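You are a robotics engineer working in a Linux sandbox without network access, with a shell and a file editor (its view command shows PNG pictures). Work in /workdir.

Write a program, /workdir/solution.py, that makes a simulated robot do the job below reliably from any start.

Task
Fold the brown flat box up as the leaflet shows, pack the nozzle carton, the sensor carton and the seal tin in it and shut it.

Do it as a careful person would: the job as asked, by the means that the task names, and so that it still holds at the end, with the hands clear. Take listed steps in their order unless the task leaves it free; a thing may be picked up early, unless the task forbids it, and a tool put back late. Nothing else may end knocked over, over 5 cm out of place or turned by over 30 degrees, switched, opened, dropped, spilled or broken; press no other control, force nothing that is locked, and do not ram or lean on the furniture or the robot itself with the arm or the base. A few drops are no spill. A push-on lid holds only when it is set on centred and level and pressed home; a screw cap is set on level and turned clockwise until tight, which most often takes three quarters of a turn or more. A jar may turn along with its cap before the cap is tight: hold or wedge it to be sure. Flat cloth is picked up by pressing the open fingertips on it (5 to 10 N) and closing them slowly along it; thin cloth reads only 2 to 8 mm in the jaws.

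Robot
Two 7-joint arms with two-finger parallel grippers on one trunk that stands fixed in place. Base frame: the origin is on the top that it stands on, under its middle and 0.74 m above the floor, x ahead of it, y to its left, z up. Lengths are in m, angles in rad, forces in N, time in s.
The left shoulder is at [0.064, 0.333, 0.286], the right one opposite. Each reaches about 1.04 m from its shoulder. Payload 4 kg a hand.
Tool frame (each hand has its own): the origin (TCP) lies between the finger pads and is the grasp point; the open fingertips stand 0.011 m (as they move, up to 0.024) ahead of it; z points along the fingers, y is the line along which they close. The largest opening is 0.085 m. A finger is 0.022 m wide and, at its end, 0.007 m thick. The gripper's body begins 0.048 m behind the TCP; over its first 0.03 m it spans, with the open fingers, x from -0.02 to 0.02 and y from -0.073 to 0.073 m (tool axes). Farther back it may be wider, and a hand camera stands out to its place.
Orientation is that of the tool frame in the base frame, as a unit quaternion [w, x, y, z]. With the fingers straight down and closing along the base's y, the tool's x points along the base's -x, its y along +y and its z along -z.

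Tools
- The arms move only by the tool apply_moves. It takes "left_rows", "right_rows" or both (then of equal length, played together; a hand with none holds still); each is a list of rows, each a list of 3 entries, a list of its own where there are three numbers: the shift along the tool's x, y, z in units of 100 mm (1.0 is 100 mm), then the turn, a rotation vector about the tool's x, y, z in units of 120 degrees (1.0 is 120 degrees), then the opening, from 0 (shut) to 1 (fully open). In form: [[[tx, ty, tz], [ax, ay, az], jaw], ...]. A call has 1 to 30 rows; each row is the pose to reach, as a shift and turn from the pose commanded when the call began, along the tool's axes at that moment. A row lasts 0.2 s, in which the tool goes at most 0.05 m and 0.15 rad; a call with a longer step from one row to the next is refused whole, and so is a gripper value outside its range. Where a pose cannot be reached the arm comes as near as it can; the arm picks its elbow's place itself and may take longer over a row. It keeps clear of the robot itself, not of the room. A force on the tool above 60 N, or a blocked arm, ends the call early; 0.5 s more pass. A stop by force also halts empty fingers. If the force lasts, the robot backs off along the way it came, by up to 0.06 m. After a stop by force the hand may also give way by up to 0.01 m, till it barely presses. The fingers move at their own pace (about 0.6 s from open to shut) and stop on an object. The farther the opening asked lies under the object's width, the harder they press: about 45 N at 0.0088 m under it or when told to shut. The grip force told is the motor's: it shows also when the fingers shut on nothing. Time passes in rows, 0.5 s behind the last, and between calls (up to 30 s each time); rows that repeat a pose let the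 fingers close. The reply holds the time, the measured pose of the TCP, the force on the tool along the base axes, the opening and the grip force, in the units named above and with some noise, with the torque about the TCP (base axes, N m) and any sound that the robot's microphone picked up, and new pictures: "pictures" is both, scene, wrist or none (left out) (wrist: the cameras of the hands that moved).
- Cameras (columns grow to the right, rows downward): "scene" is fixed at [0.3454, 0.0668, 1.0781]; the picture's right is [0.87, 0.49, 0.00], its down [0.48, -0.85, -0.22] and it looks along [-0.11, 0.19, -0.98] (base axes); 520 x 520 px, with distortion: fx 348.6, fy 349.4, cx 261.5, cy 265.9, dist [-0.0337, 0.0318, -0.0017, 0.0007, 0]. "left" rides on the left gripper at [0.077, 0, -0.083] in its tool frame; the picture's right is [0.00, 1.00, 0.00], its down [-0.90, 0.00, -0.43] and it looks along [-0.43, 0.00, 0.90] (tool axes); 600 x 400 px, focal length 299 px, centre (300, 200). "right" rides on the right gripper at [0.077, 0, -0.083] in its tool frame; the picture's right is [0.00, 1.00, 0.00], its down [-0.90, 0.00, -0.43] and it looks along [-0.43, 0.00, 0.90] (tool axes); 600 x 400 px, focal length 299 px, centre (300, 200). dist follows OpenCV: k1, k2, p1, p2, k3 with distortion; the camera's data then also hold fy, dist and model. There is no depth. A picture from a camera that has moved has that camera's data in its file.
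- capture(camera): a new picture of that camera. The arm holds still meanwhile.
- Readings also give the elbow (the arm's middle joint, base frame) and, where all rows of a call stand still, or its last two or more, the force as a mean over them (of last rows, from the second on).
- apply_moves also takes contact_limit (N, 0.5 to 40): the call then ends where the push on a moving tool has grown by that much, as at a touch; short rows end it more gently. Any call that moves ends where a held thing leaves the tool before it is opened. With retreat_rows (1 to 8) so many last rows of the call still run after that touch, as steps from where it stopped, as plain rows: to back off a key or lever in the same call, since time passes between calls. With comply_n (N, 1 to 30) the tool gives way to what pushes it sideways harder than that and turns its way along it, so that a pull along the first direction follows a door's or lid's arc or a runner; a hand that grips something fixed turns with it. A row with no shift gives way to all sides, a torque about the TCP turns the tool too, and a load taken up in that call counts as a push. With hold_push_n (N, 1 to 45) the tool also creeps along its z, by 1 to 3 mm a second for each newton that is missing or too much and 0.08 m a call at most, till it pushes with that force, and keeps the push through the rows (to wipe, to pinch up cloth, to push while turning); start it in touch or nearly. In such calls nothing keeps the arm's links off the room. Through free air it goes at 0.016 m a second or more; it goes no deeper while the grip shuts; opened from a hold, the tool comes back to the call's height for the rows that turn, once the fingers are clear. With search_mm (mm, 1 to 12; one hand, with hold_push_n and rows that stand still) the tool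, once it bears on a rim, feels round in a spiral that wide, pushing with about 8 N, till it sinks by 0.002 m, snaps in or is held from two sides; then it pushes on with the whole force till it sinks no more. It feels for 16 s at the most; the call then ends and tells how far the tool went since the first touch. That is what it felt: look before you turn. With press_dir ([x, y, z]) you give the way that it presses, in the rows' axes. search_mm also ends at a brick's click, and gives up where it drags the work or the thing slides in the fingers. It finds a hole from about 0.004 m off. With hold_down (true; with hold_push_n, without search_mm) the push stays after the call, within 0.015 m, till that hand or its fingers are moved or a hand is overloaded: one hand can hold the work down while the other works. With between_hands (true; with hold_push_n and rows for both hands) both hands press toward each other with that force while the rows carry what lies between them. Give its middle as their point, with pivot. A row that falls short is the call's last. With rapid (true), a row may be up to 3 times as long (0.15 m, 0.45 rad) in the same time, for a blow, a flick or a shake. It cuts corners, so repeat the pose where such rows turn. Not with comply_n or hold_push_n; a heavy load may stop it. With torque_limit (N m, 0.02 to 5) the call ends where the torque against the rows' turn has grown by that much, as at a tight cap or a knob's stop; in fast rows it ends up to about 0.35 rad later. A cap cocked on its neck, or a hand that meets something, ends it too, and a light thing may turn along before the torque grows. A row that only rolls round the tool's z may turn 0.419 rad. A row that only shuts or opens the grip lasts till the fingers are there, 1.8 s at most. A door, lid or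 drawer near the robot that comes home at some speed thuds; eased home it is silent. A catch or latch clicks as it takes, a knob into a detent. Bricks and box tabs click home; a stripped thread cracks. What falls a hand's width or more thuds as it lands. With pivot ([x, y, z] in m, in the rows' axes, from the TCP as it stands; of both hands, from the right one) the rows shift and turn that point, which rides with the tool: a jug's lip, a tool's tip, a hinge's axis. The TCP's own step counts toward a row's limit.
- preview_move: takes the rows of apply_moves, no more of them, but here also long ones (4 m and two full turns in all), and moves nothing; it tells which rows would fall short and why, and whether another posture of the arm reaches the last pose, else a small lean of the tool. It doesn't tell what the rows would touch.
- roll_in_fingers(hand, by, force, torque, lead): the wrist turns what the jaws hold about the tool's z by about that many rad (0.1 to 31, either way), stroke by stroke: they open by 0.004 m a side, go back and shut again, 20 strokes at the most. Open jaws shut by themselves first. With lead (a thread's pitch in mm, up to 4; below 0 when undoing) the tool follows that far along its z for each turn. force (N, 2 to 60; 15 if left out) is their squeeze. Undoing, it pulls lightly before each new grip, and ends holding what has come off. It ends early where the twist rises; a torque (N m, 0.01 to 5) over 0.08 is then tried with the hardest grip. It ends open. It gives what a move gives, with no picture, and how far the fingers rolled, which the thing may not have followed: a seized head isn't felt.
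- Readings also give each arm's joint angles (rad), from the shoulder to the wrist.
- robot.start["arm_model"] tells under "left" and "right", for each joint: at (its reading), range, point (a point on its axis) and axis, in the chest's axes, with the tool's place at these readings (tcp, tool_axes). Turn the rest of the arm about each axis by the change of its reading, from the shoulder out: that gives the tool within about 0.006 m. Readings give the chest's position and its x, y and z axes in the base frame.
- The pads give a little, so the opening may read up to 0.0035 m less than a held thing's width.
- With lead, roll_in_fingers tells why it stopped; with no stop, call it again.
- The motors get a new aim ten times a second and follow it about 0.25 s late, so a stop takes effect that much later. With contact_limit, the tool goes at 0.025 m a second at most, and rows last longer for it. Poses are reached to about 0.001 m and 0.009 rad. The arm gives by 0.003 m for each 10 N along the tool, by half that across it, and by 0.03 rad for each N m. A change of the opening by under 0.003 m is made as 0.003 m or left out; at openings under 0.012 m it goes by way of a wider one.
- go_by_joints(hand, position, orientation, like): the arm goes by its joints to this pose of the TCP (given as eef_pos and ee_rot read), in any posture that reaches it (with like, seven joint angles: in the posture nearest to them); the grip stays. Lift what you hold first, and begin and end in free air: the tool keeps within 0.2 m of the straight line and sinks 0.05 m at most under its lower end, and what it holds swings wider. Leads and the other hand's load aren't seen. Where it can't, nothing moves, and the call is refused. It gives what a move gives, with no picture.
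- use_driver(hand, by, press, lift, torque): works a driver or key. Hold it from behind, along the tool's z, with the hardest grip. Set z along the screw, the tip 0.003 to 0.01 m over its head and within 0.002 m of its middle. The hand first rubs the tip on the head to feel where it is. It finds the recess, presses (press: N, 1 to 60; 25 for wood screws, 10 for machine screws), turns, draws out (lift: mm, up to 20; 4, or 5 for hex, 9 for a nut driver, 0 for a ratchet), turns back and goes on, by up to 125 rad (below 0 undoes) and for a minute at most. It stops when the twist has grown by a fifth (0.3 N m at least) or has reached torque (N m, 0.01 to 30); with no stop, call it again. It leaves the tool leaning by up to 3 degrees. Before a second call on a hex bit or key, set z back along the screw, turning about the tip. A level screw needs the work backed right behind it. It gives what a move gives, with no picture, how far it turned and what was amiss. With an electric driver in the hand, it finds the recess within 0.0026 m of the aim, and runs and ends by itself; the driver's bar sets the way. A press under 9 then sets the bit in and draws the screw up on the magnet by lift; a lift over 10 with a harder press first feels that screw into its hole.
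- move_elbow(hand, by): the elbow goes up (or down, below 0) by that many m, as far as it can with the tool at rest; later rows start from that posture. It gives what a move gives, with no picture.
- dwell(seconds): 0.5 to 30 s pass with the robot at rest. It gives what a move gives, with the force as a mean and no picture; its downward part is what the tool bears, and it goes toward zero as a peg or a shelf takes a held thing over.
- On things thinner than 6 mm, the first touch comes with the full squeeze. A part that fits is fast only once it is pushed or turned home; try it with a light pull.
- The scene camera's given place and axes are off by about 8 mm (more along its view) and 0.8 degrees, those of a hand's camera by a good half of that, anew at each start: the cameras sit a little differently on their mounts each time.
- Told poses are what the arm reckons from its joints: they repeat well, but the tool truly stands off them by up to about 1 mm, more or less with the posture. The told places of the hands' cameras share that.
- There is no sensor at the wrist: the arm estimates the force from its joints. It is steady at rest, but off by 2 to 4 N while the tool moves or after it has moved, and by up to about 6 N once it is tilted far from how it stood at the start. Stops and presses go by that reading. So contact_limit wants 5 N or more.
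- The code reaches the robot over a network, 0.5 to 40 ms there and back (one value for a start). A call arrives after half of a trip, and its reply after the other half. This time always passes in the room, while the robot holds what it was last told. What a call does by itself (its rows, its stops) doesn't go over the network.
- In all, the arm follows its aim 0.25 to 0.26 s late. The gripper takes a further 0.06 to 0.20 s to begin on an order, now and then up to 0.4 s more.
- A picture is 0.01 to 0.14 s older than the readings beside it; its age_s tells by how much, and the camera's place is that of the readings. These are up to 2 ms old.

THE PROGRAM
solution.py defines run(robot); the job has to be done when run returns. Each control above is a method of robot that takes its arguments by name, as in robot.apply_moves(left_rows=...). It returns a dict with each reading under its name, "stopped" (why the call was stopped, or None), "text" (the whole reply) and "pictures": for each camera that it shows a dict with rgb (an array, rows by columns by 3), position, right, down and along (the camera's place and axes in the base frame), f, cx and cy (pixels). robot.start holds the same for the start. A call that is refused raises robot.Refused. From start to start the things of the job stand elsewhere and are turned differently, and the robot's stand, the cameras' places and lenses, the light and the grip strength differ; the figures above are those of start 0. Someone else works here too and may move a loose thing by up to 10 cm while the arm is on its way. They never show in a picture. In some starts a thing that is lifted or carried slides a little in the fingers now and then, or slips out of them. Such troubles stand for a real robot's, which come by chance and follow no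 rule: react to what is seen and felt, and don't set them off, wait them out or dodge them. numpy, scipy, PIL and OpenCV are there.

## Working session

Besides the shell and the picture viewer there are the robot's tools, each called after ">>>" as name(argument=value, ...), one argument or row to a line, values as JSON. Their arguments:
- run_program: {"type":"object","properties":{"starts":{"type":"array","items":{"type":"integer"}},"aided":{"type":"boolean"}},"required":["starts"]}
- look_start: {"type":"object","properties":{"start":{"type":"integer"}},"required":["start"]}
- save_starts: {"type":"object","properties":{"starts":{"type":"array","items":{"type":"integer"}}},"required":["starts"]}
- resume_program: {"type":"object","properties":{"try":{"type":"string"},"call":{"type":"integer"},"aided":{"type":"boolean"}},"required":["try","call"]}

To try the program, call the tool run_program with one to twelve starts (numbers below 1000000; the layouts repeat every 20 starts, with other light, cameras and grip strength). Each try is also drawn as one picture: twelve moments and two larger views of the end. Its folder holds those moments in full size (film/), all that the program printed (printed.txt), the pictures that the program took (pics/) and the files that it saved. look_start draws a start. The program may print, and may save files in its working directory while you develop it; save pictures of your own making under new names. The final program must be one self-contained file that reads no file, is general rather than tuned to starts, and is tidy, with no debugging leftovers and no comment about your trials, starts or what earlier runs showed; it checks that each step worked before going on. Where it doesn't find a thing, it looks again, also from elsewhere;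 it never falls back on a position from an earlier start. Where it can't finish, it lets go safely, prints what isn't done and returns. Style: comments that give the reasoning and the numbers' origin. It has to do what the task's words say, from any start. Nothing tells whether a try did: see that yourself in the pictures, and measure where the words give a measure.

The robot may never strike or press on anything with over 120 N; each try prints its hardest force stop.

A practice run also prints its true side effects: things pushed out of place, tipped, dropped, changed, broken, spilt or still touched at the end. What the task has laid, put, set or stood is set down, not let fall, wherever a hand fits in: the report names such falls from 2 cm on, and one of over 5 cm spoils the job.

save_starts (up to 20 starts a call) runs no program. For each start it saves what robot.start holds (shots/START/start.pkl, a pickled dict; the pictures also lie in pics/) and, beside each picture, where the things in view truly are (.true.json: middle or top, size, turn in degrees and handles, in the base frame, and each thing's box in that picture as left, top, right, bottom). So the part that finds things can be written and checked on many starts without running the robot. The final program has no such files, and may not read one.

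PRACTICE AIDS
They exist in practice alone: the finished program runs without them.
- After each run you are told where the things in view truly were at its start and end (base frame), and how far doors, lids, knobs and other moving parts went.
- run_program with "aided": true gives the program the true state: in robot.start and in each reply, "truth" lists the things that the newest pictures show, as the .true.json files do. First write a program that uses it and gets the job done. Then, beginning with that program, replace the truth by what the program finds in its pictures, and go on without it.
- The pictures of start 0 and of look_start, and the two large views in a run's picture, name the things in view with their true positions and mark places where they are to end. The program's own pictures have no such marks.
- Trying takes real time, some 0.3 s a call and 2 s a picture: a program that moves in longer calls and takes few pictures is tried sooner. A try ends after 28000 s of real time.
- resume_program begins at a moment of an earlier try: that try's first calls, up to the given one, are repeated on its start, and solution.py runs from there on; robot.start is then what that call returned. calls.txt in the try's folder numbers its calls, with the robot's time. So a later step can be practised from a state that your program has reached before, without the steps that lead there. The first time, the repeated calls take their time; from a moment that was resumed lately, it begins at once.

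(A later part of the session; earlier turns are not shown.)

```bash
cd /workdir; wc -l src/*.py; cat src/d_job.py
```

```text
   435 src/a_geometry.py
   399 src/b_sight.py
   682 src/c_plan.py
   540 src/d_job.py
  2056 total


# ---------------------------------------------------------------------------------------------
# The job: look, do the first thing that is still to do, look again.
# ---------------------------------------------------------------------------------------------

GOOD = 0.003  # a plan with this score is worth taking without moving the box first
FAIR = -0.012  # and one with this, once it has been moved
TRIES = 6
MISFIT = 0.08  # a model that fits covers bench with 0.03 of its area at most
SURVEY = [(0.30, 0.50, 10), (0.32, 0.48, -25), (0.30, 0.14, -25), (0.26, 0.13, 15)]  # x, y to the own side, lean


class Job:
    def __init__(self, robot):
        self.robot = robot
        self.room = Room()
        self.arms = Arms(robot, self.room)
        self.cameras = {hand: Camera() for hand in HANDS}
        self.place = None
        self.angles = dict.fromkeys(PANELS, 0.0)
        self.seated = False
        self.moved = False  # whether the box has been slid for the step that is due
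        self.packed = {}  # the items that were set down in the box: their places in its frame
        self.tries = Counter()
        self.lost = set()  # the items that have to be looked for
        self.busy = None  # the step that the hands last worked on

    # Looking

    def view(self, hand):
        view = View(self.robot.capture(camera=hand)["pictures"][hand], self.cameras[hand], self.arms.gap[hand], self.room)
        view.hide(self.arms.balls(OTHER[hand]))
        view.fill(view.clear, placed(self.room.leaflet, LEAFLET), 0)
        return view

    def view_from(self, hand, p, R):
        try:
            self.arms.swing(hand, p, R, OPEN)
        except OutOfReach:
            print(f"The {hand} hand looks from as near as it gets.")
        return self.view(hand)

    def view_of(self, hand, points, **options):
        _, p, R = plan_view(hand, points, self.room, **options)
        if p is None:
            raise Snag(f"the {hand} hand has nowhere to look from")
        self.arms.make_way(OTHER[hand], p)
        return self.view_from(hand, p, R)

    def sweep(self):
        """Pictures of the whole bench, and of what lies behind the arm bases."""
        views = []
        for hand in HANDS:
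            self.arms.make_way(OTHER[hand], np.zeros(3))
            for x, y, lean in SURVEY:
                views.append(self.view_from(hand, np.array([x, y * np.sign(SHOULDER[hand][1]), 0.45]), downward(X, lean)))
        return views

    def survey(self):
        """Finds everything. The flat blank is a known pattern, seen from many sides, and so also tells how the cameras sit."""
        arms = self.arms
        for hand in HANDS:
            arms.rise(hand)
        for hand in sorted(HANDS, key=lambda h: -abs(arms.p[h][1])):
            arms.swing(hand, *from_polar(hand, [rad(25) * np.sign(SHOULDER[hand][1]), 0.33, HIGH, 0, 0, 0]))
            arms.elbow_up(hand)
        views = self.sweep()
        for camera in self.cameras.values():
            learn_blue(camera, [view for view in views if view.camera is camera])
        plan = BenchPlan(views)
        self.place = plan.blank()
        self.room.leaflet = plan.leaflet(self.place)
        close = [self.view_of(hand, placed(self.place, card_points({})), rolls=[roll])
                 for hand in HANDS[::-1] for roll in (-65, 0, 65)]
        self.place = fit_place(views + close, self.place, {}, list(self.cameras.values()), (12, 8, 4, 3))
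        plan = BenchPlan(views)
        self.room.bench, self.room.leaflet = plan.edges, plan.leaflet(self.place)
        for view in views:
            view.fill(view.clear, placed(self.room.leaflet, LEAFLET), 0)
        for name in ITEMS:
            place = self.sight(name, views + close)
            if place is None:
                self.lost.add(name)
            else:
                self.room.items[name] = place

    def sight(self, name, views, near=None):
        """The item's place, if any of the views shows it."""
        found = [sighting for view in views for sighting in sightings(view, name, self.room, near)]
        score, place = max(found, key=lambda sighting: sighting[0], default=(0, None))
        return place if score > 0.5 else None

    def search(self, name, last):
        """Looks where the item was last seen, then all over the bench."""
        place = None
        if last is not None:
            points = placed(last, ring(0, 0, 0, 0.1))
            hand = max(HANDS, key=lambda h: plan_view(h, points, self.room)[0])
            place = self.sight(name, [self.view_of(hand, points)])
        return self.sight(name, self.sweep()) if place is None else place

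    def find_lost(self):
        for name in sorted(self.lost):
            place = self.search(name, self.room.items.get(name))
            if place is None:
                raise Snag(f"the {name} is not in sight")
            self.room.items[name] = place
            self.lost.remove(name)

    def box_views(self, after):
        """Two pictures of the box from some way apart, in which the panels that were just moved count most."""
        points = card_points(self.angles)
        if after:
            points = np.vstack([points, np.resize(card_points({**self.angles, **after}, after), points.shape)])
        points = placed(self.place, points)
        hand = max(HANDS, key=lambda h: plan_view(h, points, self.room)[0] - 0.3 * apart(self.arms.p[h], points.mean(axis=0)))
        first = self.view_of(hand, points)
        return [first, self.view_of(hand, points, apart_from=first.eye)]

    def look(self):
        """Measures where the box lies and how it is folded after the last step, and where the items are."""
        possible = outcomes(self.busy)
        after = possible[0] if possible else {}
        guesses = [{**self.angles, **folds} for folds in [{}] + possible]
        loose = [name for name in list(PANELS)[1:] if name not in after and not (self.seated and name in TRAY)]
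        for attempt in range(3):
            views = self.box_views(after) if attempt < 2 else self.sweep()
            place, angles = measure_box(views, self.place, guesses, list(after), loose)
            if Model(place, angles).misfit(views) < MISFIT:
                well_aimed, self.place = apart(place, self.place) < 0.05, place
                if well_aimed:
                    break
        else:
            raise Snag("the box does not look as it should")
        self.angles = angles
        for name, known in self.room.items.items():
            seen = self.sight(name, views, known)
            if seen is not None and apart(seen, known) > 0.012:
                self.room.items[name] = seen
        if angles["back"] + angles["lid"] < 60:
            for name in list(self.packed):
                self.check_packed(name, views)

    def slot(self, name, place):
        return np.array([*placed(place, [*SLOTS[name], 0])[:2], place[2]])

    def check_packed(self, name, views):
        slot = self.slot(name, self.place)
        seen = self.sight(name, views, slot)
        if seen is None:
            seen = self.search(name, slot)
        if seen is not None and apart(seen, slot) > 0.018:
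            print(f"The {name} does not lie where it was put.")
            del self.packed[name]
            self.room.items[name] = seen

    # Strokes

    def in_world(self, stroke, place=None):
        place = self.place if place is None else place
        return [(placed(place, p), gap, step) for p, gap, step in stroke.ways], rot(Z * place[2]) @ stroke.R

    def span(self, stroke, place=None):
        """Where the TCP and the wrist come in a stroke."""
        ways, R = self.in_world(stroke, place)
        points = np.array([p for p, _, _ in ways])
        return np.vstack([points, points - WRIST * R[:, 2]])

    def hover(self, hand, stroke, place=None):
        ways, R = self.in_world(stroke, place)
        (x, y, _), gap, _ = ways[0]
        self.arms.swing(hand, np.array([x, y, HIGH]), R, gap)

    def approach(self, hand, stroke):
        """Takes a last picture from above the stroke, since the box may have been shifted meanwhile."""
        self.hover(hand, stroke)
        self.confirm(self.view(hand))

    def confirm(self, view):
        place = fit_place([view], self.place, self.angles)
        if apart(place, self.place) > 0.012 or Model(place, self.angles).misfit([view]) > MISFIT:
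            raise Snag("the box has been moved")
        self.place = place

    def hold_down(self, hand, stroke, force):
        """The arm's stiffness varies with its posture, from 2 to 3 N a mm, so the push is trimmed by the force reading."""
        arms = self.arms
        self.approach(hand, stroke)
        free = arms.force(hand)[2]
        arms.follow(hand, *self.in_world(stroke))
        give, missing = arms.give(hand)[2], force - (arms.force(hand)[2] - free)
        if not 0.005 < give < PRESS + 0.004:
            raise Snag("the holding hand did not come down on the card")
        if missing > 3:
            arms.go(hand, arms.p[hand] - Z * min(missing / 2400, 0.005), step=0.004)

    def lift(self, hand, stroke, outward, force):
        """Pushes on the cut edge with this force till the stroke's first rest, and goes on from where the edge was felt."""
        arms = self.arms
        ways, R = self.in_world(stroke)
        outward = rot(Z * self.place[2]) @ outward
        arms.follow(hand, ways[:2], R)
        free = arms.force(hand)
        arms.follow(hand, ways[2:AT_EDGE], R)
        for _ in range(3):
            missing = force - (arms.force(hand) - free) @ outward
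            if missing > 1.5:
                arms.go(hand, arms.p[hand] - outward * min(missing / 1300, 0.005), step=0.003)
        deeper = arms.p[hand] - ways[AT_EDGE - 1][0]
        felt = outward * np.clip((arms.measured(hand)[0] - ways[2][0]) @ outward + BESIDE, -0.008, 0.008)
        rest = next((i for i, way in enumerate(ways) if way[2] == REST), len(ways))
        shifted = [(p + (deeper if i <= rest else felt), gap, step) for i, (p, gap, step) in enumerate(ways)]
        arms.follow(hand, shifted[AT_EDGE:], R)

    def roll(self, hand, stroke):
        arms = self.arms
        ways, R = self.in_world(stroke)
        arms.follow(hand, ways[:-2], R)
        arms.grip(hand, 0.0)
        arms.follow(hand, [(None, None, REST)] + ways[-2:], R)

    def shut_lid(self, plan):
        """One hand brings the lid over; the other holds the box till then, and folds the flap in as it comes down."""
        arms, hand, tucker = self.arms, plan.hand, OTHER[plan.hand]
        ways, R = self.in_world(plan.stroke)
        ends = np.cumsum([len(stage) for stage in LID_STAGES])
        over, low, dipped, home, off = (ways[a:b] for a, b in zip([0, *ends], ends))
        spot = (plan.hold.ways[0][0] + tip(0) * plan.hold.R[:, 2]) * X

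        def tuck(track):
            path = fingertip_path(spot, -Y, [(-y, z, step) for y, z, step in track], plan.hold.R)
            arms.follow(tucker, *self.in_world(Stroke(path, plan.hold.R, 0)))

        arms.follow(hand, over, R)
        tuck([(-0.08, 0.060, 0.005), (-0.108, 0.075, 0.01)])
        arms.follow(hand, low, R)
        tuck(tuck_track())
        # Card that meets card edge-on would be crushed: the hand stops at a touch.
        dipping = arms.follow(hand, dipped, R, contact_limit=15)
        tuck([(-0.10, 0.065, 0.005)])
        if dipping:
            arms.follow(hand, home, R, contact_limit=15)
        arms.follow(hand, off, R)

    def fold(self, name, plan):
        arms, hand, holder, fold = self.arms, plan.hand, OTHER[plan.hand], plan.fold
        fold.distrust(plan)
        arms.make_way(hand, self.span(plan.hold))
        self.hold_down(holder, plan.hold, 20 if name in ("back", "lid") else 28)
        self.approach(hand, plan.stroke)
        if name == "lid":
            self.shut_lid(plan)
        elif name == "inner":
            self.roll(hand, plan.stroke)
        elif fold.edge is None:
            arms.follow(hand, *self.in_world(plan.stroke))
        else:
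            # From about 16 N on, a push toward the crease makes the edge ride up the finger, rather than slip under it.
            self.lift(hand, plan.stroke, fold.edge, 13 if name == "front" else 19)
        arms.make_way(hand, self.span(plan.hold))
        arms.rise(holder)

    def descend(self, plan, stations):
        """Makes a stroke that needs no second hand, which keeps off all these places of the box."""
        self.arms.make_way(OTHER[plan.hand], np.vstack([self.span(plan.stroke, place) for place in stations]))
        self.approach(plan.hand, plan.stroke)
        self.arms.follow(plan.hand, *self.in_world(plan.stroke))

    def set_upright(self, plan):
        self.descend(plan, [self.place])
        for gap in (0.0, 0.03):
            self.arms.grip(plan.hand, gap)
        self.arms.rise(plan.hand)

    def seat(self, plan):
        arms = self.arms
        self.descend(plan, [self.place])
        for _ in range(3):
            if arms.clicks < 2 and arms.give(plan.hand)[2] < 0.009:
                arms.go(plan.hand, arms.p[plan.hand] - Z * 0.003, step=0.003)
        arms.rise(plan.hand)

    def slide(self, slides, way):
        pinching = bool(standing(self.angles))
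        plan, stations = slides.plan(way, 1 if pinching else 0.13)  # dragging fingers must not slip off the base
        hand, arms = plan.hand, self.arms
        self.descend(plan, stations)
        if pinching:
            arms.grip(hand, 0.0)
        p, R = plan.stroke.ways[-1][0], plan.stroke.R
        places = [between(a, b, f) for a, b in zip(stations, stations[1:]) for f in (1 / 3, 2 / 3, 1)]
        self.place = between(self.place, stations[-1], 1 if pinching else 0.6)
        arms.play(hand, [(placed(place, p), rot(Z * place[2]) @ R, arms.gap[hand]) for place in places], carrying=pinching)
        if pinching:
            arms.grip(hand, 0.03)
        arms.rise(hand)
        self.moved = pinching and len(stations) == len(way)

    def take(self, name, plan):
        """Grips an item, after a last look from just above it. Returns False if that shows it elsewhere."""
        arms, hand, width = self.arms, plan.hand, ITEMS[name][1]
        place = self.room.items[name]
        arms.make_way(OTHER[hand], np.vstack([self.span(plan.take, place), self.span(plan.put, plan.target)]))
        self.hover(hand, plan.take, place)
        arms.go(hand, self.in_world(plan.take, place)[0][0][0] + Z * 0.02)
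        seen = self.sight(name, [self.view(hand)], place)
        if seen is None:
            raise Snag(f"the {name} is not where it was")
        seen[2] = place[2] + (0 if name == "seal tin" else wrap(2 * (seen[2] - place[2])) / 2)
        self.room.items[name] = seen
        if apart(seen, place) > 0.012 or abs(seen[2] - place[2]) > rad(15):
            arms.rise(hand)
            return False
        ways, R = self.in_world(plan.take, seen)
        arms.follow(hand, ways[:-1], R)
        if not arms.follow(hand, ways[-1:], R, contact_limit=10):
            raise Snag(f"a finger came down on the {name}")
        arms.grip(hand, width - 0.009)
        self.check_grip(hand, name)
        return True

    def check_grip(self, hand, name):
        if abs(self.arms.opening(hand) - ITEMS[name][1]) > 0.006:
            raise Snag(f"the {name} is not in the fingers")

    def put(self, name, hand, stroke, target):
        """The item travels as low as the way allows, in case it slips, and is lowered till it bears."""
        arms = self.arms
        ways, R = self.in_world(stroke, target)
        above, down = ways[0][0], ways[-1][0]
        for height in (above[2], 0.2, HIGH):
            room, rows = arms.route(hand, (arms.p[hand] * [1, 1, 0] + Z * height, arms.R[hand]),
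                                    (above * [1, 1, 0] + Z * height, R), arms.gap[hand])
            if room > 0.005:
                break
        arms.rise(hand, height, carrying=True)
        arms.travel(hand, rows, carrying=True)
        arms.go(hand, above, step=0.025, carrying=True)
        self.check_grip(hand, name)
        arms.go(hand, down - Z * 0.001, step=0.005, carrying=True, contact_limit=7)
        self.check_grip(hand, name)
        if arms.p[hand][2] > down[2] + 0.012:
            raise Snag(f"the {name} met something on its way down")
        self.room.items[name] = np.array(target)
        arms.grip(hand, ways[-1][1])
        arms.rise(hand)

    def carry(self, name, plan):
        """Returns whether the item was set down at the plan's target."""
        try:
            taken = self.take(name, plan)
            if taken:
                self.put(name, plan.hand, plan.put, plan.target)
            return taken
        except Snag as snag:
            self.lost.add(name)
            self.room.failed[plan.choice] += isinstance(snag, OutOfReach)
            if self.arms.gap[plan.hand] < ITEMS[name][1] and abs(self.arms.opening(plan.hand) - ITEMS[name][1]) < 0.006:
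                self.put(name, plan.hand, plan.take, self.room.items[name])
            raise

    # Deciding

    def plan(self, name, place, items):
        angles = self.angles
        if name == "seat":
            return plan_alone(seats(self.tries["seat"] > 0), [place], self.room, items)
        if name in UPRIGHTS:
            return plan_alone(pinches("side" + name[-1]), [place], self.room, items)
        if name in ITEMS:
            return plan_carry(name, self.slot(name, place), self.room, place, READY, self.packed.items())
        if name == "inner":
            folds = [roll_for(*(max(4 * round(angles[n] / 4), low) for n, low in (("front", 22), ("top", 0), ("inner", 0))))]
        else:
            folds = [fold_for(edge, angles[name] < 30) for edge in (FRONT_EDGES if name == "front" else [name])]
        return best_of(fold.plan(place, self.room, items) for fold in folds)

    def due(self):
        """The steps that are left, in the leaflet's order. Those of one group may be taken in any order."""
        angles, groups = self.angles, []
        if not self.seated:
            if angles["front"] < 15:
                # With its ears in, a side can't be bent over any more.
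                free = [side for side in SIDES if max(angles["front ear" + side[-1]], angles["back ear" + side[-1]]) < 30]
                ears = [ear for ear in EARS if angles[ear] < 78]
                # A side that leans in jams its first ear; one that leans out puts its ear in the inner wall's way.
                askew = [side for side in SIDES if (angles[side] > 93 if side in free else angles[side] < 85 and not ears)]
                groups += [[side for side in free if angles[side] < 79],
                           ["upright" + side[-1] for side in askew if self.tries["upright" + side[-1]] < 2], ears, ["front"]]
            groups += [["inner"] * (not rolled(angles)), ["seat"]]
        if angles["back"] < 15:
            groups.append([wing for wing in WINGS if angles[wing] < 86] + ["flap"] * bool(angles["flap"] < 45))
        groups += [[name] for name in SLOTS if name not in self.packed]
        groups += [["back"] * bool(angles["back"] < 15), ["lid"] * bool(angles["back"] + angles["lid"] < 170)]
        return [group for group in groups if group]

    def merit(self, groups, place, items):
        """The best score for a step that is due, and something for each further one that can be done without moving on."""
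        scores = np.array([self.plan(name, place, items).score for name in groups[0]])
        if scores.max() < FAIR:
            return -1
        merit = scores.max() + 0.006 * max(np.sum(scores > GOOD + 0.002) - 1, 0)
        for group in groups[1:]:
            if scores.min() < GOOD + 0.002:
                break
            scores = np.array([self.plan(name, place, items).score for name in group if name not in ITEMS] or [1])
            merit += 0.004 * np.sum((scores > GOOD + 0.002) & (scores < 1))
        return merit

    def better_place(self, groups, slides):
        """The way to the best place for the box, and the items that have to go first."""
        def worth_of(i, items):
            trouble = 0.01 * slides.length[i] + 0.008 * (slides.places[i, 2] - slides.square) ** 2 + 0.002 * (i > 0)
            return self.merit(groups, slides.places[i], items) - trouble

        ends = [0] + [i for i, length in enumerate(slides.length) if 0.012 < length < np.inf and slides.margin[i] > 0.005]
        best = -1, [0], ()
        for worth, end in sorted(((worth_of(i, ()), i) for i in ends), reverse=True):
            if worth <= best[0]:
                break
            way = slides.way(end)
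            in_way = set().union(*(slides.in_way[i] for i in way))
            for count in range(len(self.room.items) + 1):
                for gone in combinations(self.room.items, count):
                    if in_way <= set(gone) and worth - 0.006 * count > best[0]:
                        rest = [name for name in self.room.items if name not in gone]
                        best = max(best, (worth_of(end, rest) - 0.006 * count, way, gone), key=lambda entry: entry[0])
        return best[1:]

    def put_aside(self, name, stations):
        """Sets an item down clear of the box at these places and of the bench it may need later, where it is easy to take again."""
        room, start = self.room, self.room.items[name]
        square = np.round(self.place[2] / np.pi) * np.pi
        card = np.vstack([placed(place, card_points(self.angles)) for place in stations])
        spots = grid((-0.2, 0.5), (-0.7, 0.7), 0.04).reshape(-1, 3)
        x, y, _ = unplaced((0.17, 0, square), spots).T
        outside = np.maximum(np.abs(x) - 0.17, np.abs(y - 0.09) - 0.42)
        free = np.minimum.reduce([room.on_bench(spots), room.leaflet_distance(spots), cKDTree(card).query(spots)[0] - 0.04]
                                 + [room.item_distance(spots, other) for other in room.items])
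        worth = np.minimum(outside, 0.06) + np.minimum(free, 0.08) - 0.03 * np.linalg.norm(spots[:, :2] - start[:2], axis=1)
        best = -1, None
        for i in sorted(np.flatnonzero(free > 0.06), key=lambda i: -worth[i])[:80]:
            for hand in HANDS:
                out = spots[i] - SHOULDER[hand]
                plan = plan_carry(name, (*spots[i, :2], np.arctan2(out[1], out[0])), room, self.place, self.angles, hands=[hand])
                if plan.hand and worth[i] + 3 * plan.score > best[0]:
                    best = worth[i] + 3 * plan.score, plan
        if best[1] is None:
            raise GiveUp(f"no hand can take the {name}")
        self.attempt(name + " aside")
        self.carry(name, best[1])

    def attempt(self, what):
        self.tries[what] += 1
        if self.tries[what] > TRIES:
            raise GiveUp(f"{TRIES} tries at the {what} failed")

    def make_room(self, groups, name, plan):
        """Moves an item or the box, so that the step gets more room. Returns False if nothing would help."""
        slides = Slides(self.angles, self.place, self.room)
        way, gone = self.better_place(groups, slides)
        if gone:
            self.put_aside(gone[0], slides.places[way])
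        elif len(way) > 1 and self.tries["slide"] < 2 * TRIES:
            self.tries["slide"] += 1
            self.slide(slides, way)
            self.look()
        elif name in ITEMS and not plan.hand:
            self.put_aside(name, [self.place])
        else:
            return False
        return True

    def step(self, groups):
        names, items = groups[0], list(self.room.items)
        name, plan = max(((name, self.plan(name, self.place, items)) for name in names), key=lambda entry: entry[1].score)
        self.busy = None
        if plan.score < (FAIR if self.moved or name in ITEMS else GOOD) and self.make_room(groups, name, plan):
            return
        if not plan.hand:
            raise GiveUp("there is no room for the " + " or ".join(names))
        self.moved, self.busy, self.tries["slide"] = False, name, 0
        self.attempt(name)
        if name in ITEMS:
            if not self.carry(name, plan):
                return
            del self.room.items[name]
            self.packed[name] = np.array([*SLOTS[name], 0])
        elif name == "seat":
            self.seat(plan)
        elif name in UPRIGHTS:
            self.set_upright(plan)
        else:
            self.fold(name, plan)
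        self.look()
        if not rolled(self.angles):
            self.arms.clicks = 0
        elif name == "seat" and (self.arms.clicks >= 2 or self.tries[name] >= 3):
            # Each tab clicks. A wall that stands after three presses holds, too, though a click was missed.
            self.seated = True
            self.angles.update(dict.fromkeys(SIDES + EARS[:2], 90))

    def let_go(self):
        """Opens the fingers a little, and draws both hands up: first the one that stands higher."""
        arms = self.arms
        for hand in sorted(HANDS, key=lambda h: -arms.p[h][2]):
            if arms.p[hand][2] < HIGH - 0.01:
                arms.grip(hand, min(max(arms.gap[hand], arms.opening(hand) + 0.012), OPEN))
                arms.rise(hand)

    def work(self):
        for snags in range(20):
            try:
                if snags:
                    self.let_go()
                if self.room.bench is None:
                    self.survey()
                else:
                    self.look()
                self.find_lost()
                while self.due():
                    self.step(self.due())
                return
            except Snag as snag:
                print(f"Looking again: {snag}.")
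        raise GiveUp("too much has gone wrong")


def run(robot):
    job = Job(robot)
    try:
        job.work()
        print("The box is folded, packed and shut.")
    except GiveUp as reason:
        print(f"Not done, since {reason}. Left to do: {', '.join(sum(job.due(), []))}.")
    try:
        job.let_go()
    except Snag as snag:
        print(f"The hands are not clear: {snag}.")
```

```bash
cd /workdir; cat src/b_sight.py
```

```text
# ---------------------------------------------------------------------------------------------
# Sight. Each camera has its own colour cast, so colours are told against the bench's blue, by
# two ratios that shade leaves alone: "warm" is log(red / blue), "green" is green against both.
# Against the bench, card is 0.94 warm, anything white or grey about 0.5, the tin 0.55 green.
# ---------------------------------------------------------------------------------------------

def sample(image, uv):
    image = image.astype(np.uint8) if image.dtype == bool else image
    flat = np.asarray(uv, np.float32).reshape(-1, 2)
    padded = np.resize(flat, (-(-len(flat) // 1000), 1000, 2))  # remap takes fewer than 32767 rows
    return cv2.remap(image, padded, None, cv2.INTER_LINEAR, borderMode=cv2.BORDER_REPLICATE).ravel()[:len(flat)].reshape(uv.shape[:-1])


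class Camera:
    def __init__(self):
        self.mount = np.zeros(6)  # its turn and shift from the told place, in its own axes
        self.blue = np.zeros(2)  # the bench's warm and green


def ring(x, y, z, radius):
    return np.array([x, y, z]) + radius * np.array([heading(a) for a in rad(range(0, 360, 15))])


ROBOT_PARTS = [np.vstack([ring(0.06, y, 0, 0.05), ring(0.06, y, 0.2, 0.056), ring(0.06, y, 0.33, 0.07)]) for y in (0.33, -0.33)]
ROBOT_PARTS += [np.vstack([ring(0, 0, 0, 0.05), ring(0.02, 0, 0.085, 0.04), ring(-0.06, 0, 0.06, 0.03)]),
                np.vstack([ring(0.02, 0, 0.08, 0.022), ring(-0.06, 0, 0.38, 0.022)])]


BALL = unit([corner for corner in product((-1, 0, 1), repeat=3) if any(corner)]) * 1.1
LEAFLET = np.array([[depth, across, z] for depth, z in ((0, 0), (0.193, 0), (0.138, 0.265)) for across in (-0.215, 0.215)])


class View:
    """A picture of a hand's camera, taken with the fingers this far open."""

    def __init__(self, picture, camera, gap, room):
        self.camera, self.room = camera, room
        self.axes = np.column_stack([picture[name] for name in ("right", "down", "along")])
        self.position = np.array(picture["position"])
        self.focal, self.centre = picture["f"], np.array([picture["cx"], picture["cy"]])
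        red, green, blue = cv2.split(np.log(cv2.GaussianBlur(picture["rgb"].astype(np.float32), (0, 0), 0.7) + 4))
        self.ratios, self.light = (red - blue, green - (red + blue) / 2), (red + green + blue) / 3
        self.clear = np.zeros(self.light.shape, np.uint8)
        top, half = round(226 + 220 * gap), int(1180 * gap)  # the fingers fill the lower corners
        self.clear[3:top, 3:-3] = self.clear[top:385, 300 - half:300 + half] = 1
        for part in ROBOT_PARTS:
            self.fill(self.clear, part, 0)

    @property
    def eye(self):
        return self.position + self.axes @ self.camera.mount[3:]

    def project(self, points):
        local = (points - self.eye) @ (self.axes @ rot(self.camera.mount[:3]))
        return self.centre + self.focal * local[..., :2] / np.maximum(local[..., 2:], 0.01)

    def on_level(self, uv, height):
        axes = self.axes @ rot(self.camera.mount[:3])
        rays = (uv - self.centre) / self.focal @ axes[:, :2].T + axes[:, 2]
        return self.eye + rays * (height - self.eye[2]) / np.minimum(rays[..., 2:], -0.01)

    def fill(self, image, points, value):
        """Paints the convex body with these corners."""
        cv2.fillConvexPoly(image, cv2.convexHull(np.round(self.project(points) * 8).astype(np.int32)), value, shift=3)

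    def hide(self, balls):
        for *middle, radius in balls[(balls[:, :3] - self.eye) @ self.axes[:, 2] > balls[:, 3] + 0.01]:
            self.fill(self.clear, middle + radius * BALL, 0)

    def shows(self, uv):
        return sample(self.clear, uv) > 0

    @cached_property
    def warm(self):
        return self.ratios[0] - np.float32(self.camera.blue[0])

    @cached_property
    def green(self):
        return self.ratios[1] - np.float32(self.camera.blue[1])

    @cached_property
    def bench(self):
        return (np.abs(self.warm) < 0.16) & (np.abs(self.green) < 0.1)

    @cached_property
    def card(self):
        return (np.abs(self.warm - 0.92) < 0.22) & (np.abs(self.green - 0.04) < 0.06)

    @cached_property
    def cardness(self):
        """The tables on either side of the bench have the card's colour, so nothing counts there."""
        y = self.on_level(np.indices(self.light.shape)[::-1].transpose(1, 2, 0), 0)[..., 1]
        beside = (y < self.room.bench[2]) | (y > self.room.bench[3])
        return np.select([(self.clear == 0) | beside, self.card, self.bench], [0, 1, -1], -0.3).astype(np.float32)

    @cached_property
    def slopes(self):
        """The products xx, xy and yy of the slopes of light and warmth."""
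        x, y = (np.array([cv2.Sobel(image, -1, *order, scale=1 / 8) for image in (self.light, 0.3 * self.warm)])
                for order in ((1, 0), (0, 1)))
        return [cv2.GaussianBlur((a * b).sum(axis=0), (0, 0), 0.5) for a, b in ((x, x), (x, y), (y, y))]


def grid(x_range, y_range, spacing, height=0.0):
    x, y = np.meshgrid(np.arange(*x_range, spacing), np.arange(*y_range, spacing), indexing="ij")
    return np.dstack([x, y, np.full_like(x, height)])


def learn_blue(camera, views):
    """Round the robot's foot the bench is the bluest thing of any size."""
    points = grid((0, 0.2), (-0.4, 0.4), 0.005).reshape(-1, 3)
    pixels = [(view, view.project(points)) for view in views]
    ratios = np.hstack([[sample(image, uv[view.shows(uv)]) for image in view.ratios] for view, uv in pixels if view.shows(uv).any()])
    camera.blue = np.median(ratios[:, np.abs(ratios[0] - np.percentile(ratios[0], 10)) < 0.15], axis=1)


class BenchPlan:
    """What any of the views shows at each spot of the bench's level. What stands up hides some, but adds no blue."""
    SPACING = 0.004

    def __init__(self, views):
        self.points = grid((-0.5, 0.7), (-0.95, 0.95), self.SPACING)
        self.blue, self.card, self.seen = np.zeros((3, *self.points.shape[:2]), bool)
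        for view in views:
            uv = view.project(self.points)
            shown = view.shows(uv)
            self.blue |= shown & (sample(view.bench, uv) > 0)
            self.card |= shown & (sample(view.card, uv) > 0)
            self.seen |= shown
        solid = cv2.morphologyEx(self.blue.astype(np.uint8), cv2.MORPH_OPEN, np.ones((4, 4), np.uint8))
        xs = self.points[solid.sum(axis=1) * self.SPACING > 0.3, 0, 0]
        ys = self.points[0, solid.sum(axis=0) * self.SPACING > 0.15, 1]
        if len(xs) < 50 or len(ys) < 50:
            raise Snag("the bench is not in view")
        # From beyond the bench's edge its blue side, 0.03 deep, shows too.
        eye = max((view.eye for view in views), key=lambda e: e[0])
        self.edges = xs[0], xs[-1] - max(eye[0] - xs[-1], 0) * 0.03 / eye[2], ys[0], ys[-1]
        x, y = self.points[..., 0], self.points[..., 1]
        self.inside = (x > xs[0]) & (x < xs[-1]) & (y > ys[0]) & (y < ys[-1])

    def cells(self, points):
        return ((points - self.points[0, 0]) / self.SPACING)[..., 1::-1]

    def match(self, field, points, weights, yaws):
        """The place at which the field, summed over these weighted points, is greatest, and that sum."""
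        coarse = cv2.blur(field.astype(np.float32), (3, 3))[::3, ::3]
        half = int(np.linalg.norm(points, axis=1).max() / self.SPACING / 3) + 1
        best = -np.inf, None
        for yaw in yaws:
            kernel = np.zeros((2 * half + 1,) * 2, np.float32)
            np.add.at(kernel, tuple(np.round(placed((0, 0, yaw), points)[:, :2].T / self.SPACING / 3).astype(int) + half), weights)
            score = cv2.filter2D(coarse, -1, kernel, borderType=cv2.BORDER_CONSTANT)
            if score.max() > best[0]:
                i, j = np.unravel_index(score.argmax(), score.shape)
                best = score.max(), np.array([*self.points[3 * i, 3 * j, :2], yaw])
        fine = cv2.GaussianBlur(field.astype(np.float32), (0, 0), 1.0)
        steps = np.vstack([np.zeros(3), np.diag([0.008, 0.008, 0.04])])
        fit = minimize(lambda place: -sample(fine, self.cells(placed(place, points))) @ weights, best[1],
                       method="Nelder-Mead", options={"initial_simplex": best[1] + steps, "xatol": 0.0003})
        return fit.x, -fit.fun

    def blank(self):
        points = grid((-0.15, 0.15), (-0.204, 0.34), 0.005).reshape(-1, 3)
        on_card = within_blank(points)
        field = self.inside * ((self.card & ~self.blue) * 1.0 - self.blue)
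        place, score = self.match(field, points, np.where(on_card, 1, -1) / len(points), rad(np.arange(0, 360, 4)))
        if score < 0.5:
            raise Snag("the flat box is not in view")
        return place

    def leaflet(self, box):
        """Its front edge lies on the bench, with bare bench or the blank before it, and the bench never shows behind."""
        points = grid((-0.04, 0.1), (-0.25, 0.25), 0.004).reshape(-1, 3) + [0.002, 0.002, 0]
        covered = (points[:, 0] > 0) & (np.abs(points[:, 1]) < 0.21)
        free = self.blue | within_blank(unplaced(box, self.points))
        field = self.inside * self.seen * np.where(free, -1.0, 1.0)
        weights = np.where(covered, 0.5 / covered.sum(), -0.5 / (~covered).sum())
        weights[covered & (points[:, 0] > 0.03)] *= 0.5
        yaws = rad(np.add.outer([0, 180], np.arange(-36, 37, 4)).ravel())
        place, score = self.match(field, points, weights, yaws)
        return place if score > 0.4 else (2, 0, 0)


def _panel_map():
    numbers = np.full((600, 600), -1, np.int8)  # in mm
    for number, panel in enumerate(PANELS.values()):
        cv2.fillPoly(numbers, [np.round(panel.outline[:, :2] * 1000 + 250).astype(np.int32)], number)
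    return numbers


PANEL_MAP = _panel_map()
EDGES = {name: along_outline(panel.outline, 0.005) for name, panel in PANELS.items()}


def panel_at(points):
    """The number of the flat blank's panel at each point, or -1."""
    cells = np.clip(points[..., :2] * 1000 + 250.5, 0, 599).astype(int)
    return PANEL_MAP[cells[..., 1], cells[..., 0]]


def within_blank(points):
    return panel_at(points) >= 0


def _cut_edges():
    """Points on the cut edges, on the card's two faces by turns; the edge's direction there; and its panel's number."""
    parts = []
    for number, (points, along) in enumerate(EDGES.values()):
        cut = ~within_blank(points + 0.001 * np.cross(along, Z))
        points = points + np.resize([1, -1], (len(points), 1)) * Z * CARD / 2
        parts.append((points[cut], along[cut], np.full(cut.sum(), number)))
    return [np.concatenate(part) for part in zip(*parts)]


CUT, CUT_ALONG, CUT_PANEL = _cut_edges()
SLABS = np.array([[corner + Z * face * CARD / 2 for corner in np.resize(panel.outline, (12, 3)) for face in (1, -1)]
                  for panel in PANELS.values()])


class Model:
    """The box as it would stand at this place with these folds."""

    def __init__(self, place, angles):
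        R, t = (np.array(part) for part in zip(*panel_frames(angles).values()))
        self.R, self.t = rot(Z * place[2]) @ R, placed(place, t)
        self.slabs = SLABS @ self.R.transpose(0, 2, 1) + self.t[:, None]
        # No card goes through the bench, and the front wall springs back unless the inner wall hooks it.
        self.possible = self.slabs[..., 2].min() > -0.004 and (angles.get("front", 0) <= 75 or rolled(angles))

    def mask(self, view):
        mask = np.zeros(view.light.shape, np.uint8)
        for corners in np.round(view.project(self.slabs) * 8).astype(np.int32):
            cv2.fillConvexPoly(mask, cv2.convexHull(corners), 1, shift=3)
        return mask

    def overlap(self, view):
        """The pixels of card that it covers, less those of bench."""
        mask = self.mask(view)
        return cv2.mean(view.cardness, mask)[0] * cv2.countNonZero(mask)

    def misfit(self, views):
        """The share of it where the bench shows instead."""
        masks = [(self.mask(view) & view.clear) > 0 for view in views]
        return sum(view.bench[mask].sum() for view, mask in zip(views, masks)) / (sum(mask.sum() for mask in masks) + 1)

    def edge_evidence(self, view):
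        """The log odds, summed over the pixels of the cut edges in sight, that there is an edge.

        Across one, the log of the light changes by about 0.1 a pixel; on plain card by 0.015."""
        points, along = (np.einsum("nij,nj->ni", self.R[CUT_PANEL], v) for v in (CUT, CUT_ALONG))
        points += self.t[CUT_PANEL]
        start, end = (points - self.t[:, None]) @ self.R, (view.eye - self.t)[:, None] @ self.R
        share = (CARD / 2 - start[..., 2]) / (end[..., 2] - start[..., 2])
        behind = (share > 0) & (share < 1) & (panel_at(start + share[..., None] * (end - start)) == np.arange(len(PANELS))[:, None])
        uv = view.project(points)
        way = view.project(points + 0.005 * along) - uv
        (dx, dy), (xx, xy, yy) = unit(way).T, (sample(image, uv) for image in view.slopes)
        odds = np.clip(0.9 * np.log((xx * dy ** 2 - 2 * xy * dx * dy + yy * dx ** 2 + 1e-6) / 0.045 ** 2), -2, 2.5)
        return (odds * np.linalg.norm(way, axis=1)) @ (view.shows(uv) & ~behind.any(axis=0))

    def likeness(self, views):
        return sum(0.35 * self.overlap(view) + self.edge_evidence(view) for view in views) if self.possible else -np.inf


def silhouette(view, place, angles, reach):
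    """Pairs points of the card's outline (box frame) with where card truly meets bench, within reach pixels."""
    parts = [(EDGES[name][0] @ R.T + t, EDGES[name][1] @ R.T, np.tile(R[:, 2], (len(EDGES[name][0]), 1)))
             for name, (R, t) in panel_frames(angles).items()]
    points, along, normal = (np.vstack(part) for part in zip(*parts))

    def shift(way):
        return view.project(placed(place, points + 0.001 * way)) - uv

    uv = view.project(placed(place, points))
    out = unit(shift(along))[:, ::-1] * [1, -1]
    out *= np.sign((out * shift(np.cross(along, normal))).sum(axis=1, keepdims=True))
    points = points + normal * CARD / 2 * np.sign((out * shift(normal)).sum(axis=1, keepdims=True))
    uv = view.project(placed(place, points))
    mask = Model(place, angles).mask(view)
    outer = view.shows(uv) & (sample(mask, uv[:, None] + out[:, None] * np.array([[2], [5]])).sum(axis=1) == 0)
    points, uv, out = points[outer], uv[outer], out[outer]
    if not len(points):
        return points, uv, out
    offsets = np.arange(-reach - 2, reach + 2.1, 0.5)
    warm = sample(view.warm, uv[:, None] + out[:, None] * offsets[:, None]) - 0.47
    crossing = (warm[:, 4:-5] > 0) & (warm[:, 5:-4] <= 0) & (warm[:, :-9] > 0.2) & (warm[:, 9:] < -0.27)
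    first = np.where(crossing, np.abs(offsets[4:-5]), 99).argmin(axis=1) + 4
    found = crossing.any(axis=1)
    before, after = (warm[np.flatnonzero(found), first[found] + i] for i in (0, 1))
    offset = offsets[first[found]] + 0.5 * before / (before - after)
    return points[found], uv[found] + out[found] * offset[:, None], out[found]


def fit_place(views, place, angles, cameras=(), reaches=(10, 5, 3)):
    """Refines the box's place, and the mounts of these cameras with it."""
    def misses(values):
        for i, camera in enumerate(cameras):
            camera.mount = values[3 + 6 * i:9 + 6 * i]
        gaps = [((view.project(placed(values[:3], points)) - uv) * out).sum(axis=1) for view, (points, uv, out) in zip(views, pairs)]
        # A mount is off by about 0.008 rad and 0.004 m; the place keeps to the guess where nothing shows.
        return np.concatenate(gaps + [values[3:] / np.tile([0.016] * 3 + [0.008] * 3, len(cameras)), (values[:3] - place) * 5])

    values = np.concatenate([place] + [camera.mount for camera in cameras])
    for reach in reaches:
        pairs = [silhouette(view, values[:3], angles, reach) for view in views]
        values = least_squares(misses, values, loss="cauchy", f_scale=reach / 5, x_scale=0.01).x
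    return values[:3]


def measure_fold(views, place, angles, name, doubt):
    """The panel's likeliest fold; another than the present one has to look better by the doubt."""
    def worth(fold):
        return Model(place, {**angles, name: fold}).likeness(views) - doubt * (fold != angles[name])

    low, high = (-60, 140) if "ear" in name else (0, 75) if name in ROLLED else (0, 115)
    best = max([angles[name], *range(low, high + 1, 5)], key=worth)
    return float(max(best + np.array([0, -1, 1, -2, 2]), key=worth))


def measure_box(views, place, guesses, moving, loose):
    """Where the box lies and how it is folded. The moving panels may stand anyhow; the loose ones may have been knocked.

    The overlap draws the model onto the box from as far as 0.1 m; the edges then tell the folds to about 2 degrees."""
    fits = []
    for guess in guesses:
        at, angles = place, dict(guess)
        for _ in range(4):
            before = at, dict(angles)
            for name in moving:
                angles[name] = measure_fold(views, at, angles, name, 5)
            at = minimize(lambda p: -sum(Model(p, angles).overlap(view) for view in views), at, method="Nelder-Mead",
                          options={"initial_simplex": at + np.vstack([np.zeros(3), np.diag([0.01, 0.01, 0.06])]),
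                                   "xatol": 0.002, "fatol": 50}).x
            at = fit_place(views, at, angles)
            if apart(at, before[0]) < 0.002 and all(abs(angles[name] - before[1][name]) < 4 for name in moving):
                break
        fits.append((Model(at, angles).likeness(views), at, angles))
    _, place, angles = max(fits, key=lambda fit: fit[0])
    for name in loose:
        angles[name] = measure_fold(views, place, angles, name, 5 if name.startswith("side") and angles[name] > 60 else 100)
    return fit_place(views, place, angles, reaches=(4, 3)), angles


def item_corners(name, spacing=None):
    length, width = ITEMS[name]
    outline = np.array([[1, 1, 0], [-1, 1, 0], [-1, -1, 0], [1, -1, 0]]) * [length, width, 0] / 2
    if name == "seal tin":
        outline = ring(0, 0, 0, width / 2)
    elif spacing:
        outline = along_outline(outline, spacing)[0]
    return np.vstack([outline, outline + Z * ITEM_HEIGHT])


def item_colours(view):
    """Where each item's own colour shows, and where anything but bench or card does."""
    warm, green, bench = view.warm, view.green, view.bench
    weight = cv2.blur(bench.astype(np.float32), (81, 81))
    bright = (weight > 0.05) & (view.light - cv2.blur(view.light * bench, (81, 81)) / np.maximum(weight, 0.05) > 0.22)
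    # Glare can wash the nozzle carton's deep blue out; it is then far brighter than the bench.
    own = {"seal tin": green > 0.25, "sensor carton": (green < -0.1) & (warm > 0.5),
           "nozzle carton": (np.abs(green) < 0.2) & ((warm < -0.22) | (bright & (warm < 0.3)))}
    print_ = cv2.morphologyEx(own["sensor carton"].astype(np.uint8), cv2.MORPH_CLOSE, np.ones((7, 7), np.uint8)) > 0
    return own, print_ | (~view.card & (~bench | bright))


def sightings(view, name, room, near=None):
    """The places at which this view may show the item, each with a score up to 1 for how well its outline fits."""
    own, foreign = item_colours(view)
    others = np.any([own[other] for other in ITEMS if other not in (name, "nozzle carton")], axis=0)
    field = np.where(foreign & ~others, 1, -1).astype(np.float32) * view.clear
    seeds = cv2.morphologyEx(own[name] * view.clear, cv2.MORPH_CLOSE, np.ones((5, 5), np.uint8))
    _, _, stats, middles = cv2.connectedComponentsWithStats(cv2.morphologyEx(seeds, cv2.MORPH_OPEN, np.ones((3, 3), np.uint8)))
    found = []
    for area, middle in zip(stats[1:, 4], middles[1:]):
        seed = view.on_level(middle, ITEM_HEIGHT / 2)
        if not 1e-4 < area * (np.linalg.norm(seed - view.eye) / view.focal) ** 2 < 8e-3 or room.on_bench(seed) < 0:
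            continue
        if near is not None and apart(seed, near) > 0.15:
            continue
        patch = grid((-0.09, 0.0905), (-0.09, 0.0905), 0.001) + seed
        image = sample(field, view.project(patch))
        best = -1, None
        for yaw in rad(range(0, 1 if name == "seal tin" else 180, 3)):
            corners = view.on_level(view.project(placed((*seed[:2], yaw), item_corners(name))), seed[2]) - seed
            body = np.zeros((121, 121), np.uint8)
            cv2.fillConvexPoly(body, cv2.convexHull(np.round(corners[:, 1::-1] * 8000 + 480).astype(np.int32)), 1, shift=3)
            rim = cv2.dilate(body, np.ones((11, 11), np.uint8)) - body
            score = cv2.matchTemplate(image, (0.6 * body / body.sum() - 0.4 * rim / rim.sum()).astype(np.float32), cv2.TM_CCORR)
            if score.max() > best[0]:
                i, j = np.unravel_index(score.argmax(), score.shape)
                best = float(score.max()), np.array([*patch[i + 60, j + 60, :2], yaw])
        top = view.project(placed(best[1], grid((-0.025, 0.025), (-0.016, 0.016), 0.002, ITEM_HEIGHT)))
        white = (np.abs(sample(view.warm, top) - 0.5) < 0.15).mean()
        labelled = white > 0.15 and np.ptp(np.percentile(sample(view.light, top), [5, 90])) > 0.15
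        if sample(others, top).mean() < 0.05 and (labelled or name != "nozzle carton"):
            found.append(best)
    return found
```

```bash
cd /workdir; cat dev/m11.py; python dev/m11.py 070_start27:103:nozzle 070_start34:459:nozzle 2>&1 | tail -30
```

```text
exec(open('/workdir/dev/recs.py').read())
tiles = []
for a in sys.argv[1:]:
    run, n, name = a.split(':'); name = [k for k in ITEMS if k.startswith(name)][0]
    R = pickle.load(open('/workdir/runs/%s/records.pkl' % run, 'rb')); r = [r for r in R if r['n'] >= int(n)][0]
    v = mkview(r); tr = r['truth'][2].get(name); print(a, r['n'], r['tag'], tr, sightings(v, name, v.room))
    own, fo = item_colours(v); m = np.dstack([fo * 200, own[name] * 200, v.clear * 120]).astype(np.uint8)
    u = np.clip(v.project(np.array([*tr[:2], 0.01])).astype(int), [150, 150], [450, 250]); tiles.append(np.hstack([x[u[1] - 150:u[1] + 150, u[0] - 150:u[0] + 150] for x in (v.rgb, m)]))
    top = v.project(placed(tr, grid((-0.025, 0.025), (-0.016, 0.016), 0.002, ITEM_HEIGHT)))
    print('  warm', np.percentile(sample(v.warm, top), [5, 25, 50, 75, 95]).round(2), 'green', np.percentile(sample(v.green, top), [5, 25, 50, 75, 95]).round(2), 'light', np.percentile(sample(v.light, top), [5, 25, 50, 75, 95]).round(2))
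save('m11', tiles, 3)
070_start27:103:nozzle 103 carry [ 0.252   0.242  -0.1745] []
  warm [-0.66 -0.3   0.31  0.5   0.52] green [-0.08 -0.06 -0.03  0.    0.01] light [3.99 4.12 4.61 4.86 4.91]
070_start34:459:nozzle 459 carry [0.024  0.158  1.6406] []
  warm [-0.88 -0.01  0.38  0.5   0.51] green [-0.08 -0.05 -0.01  0.    0.01] light [4.11 4.54 4.88 4.99 5.08]
```

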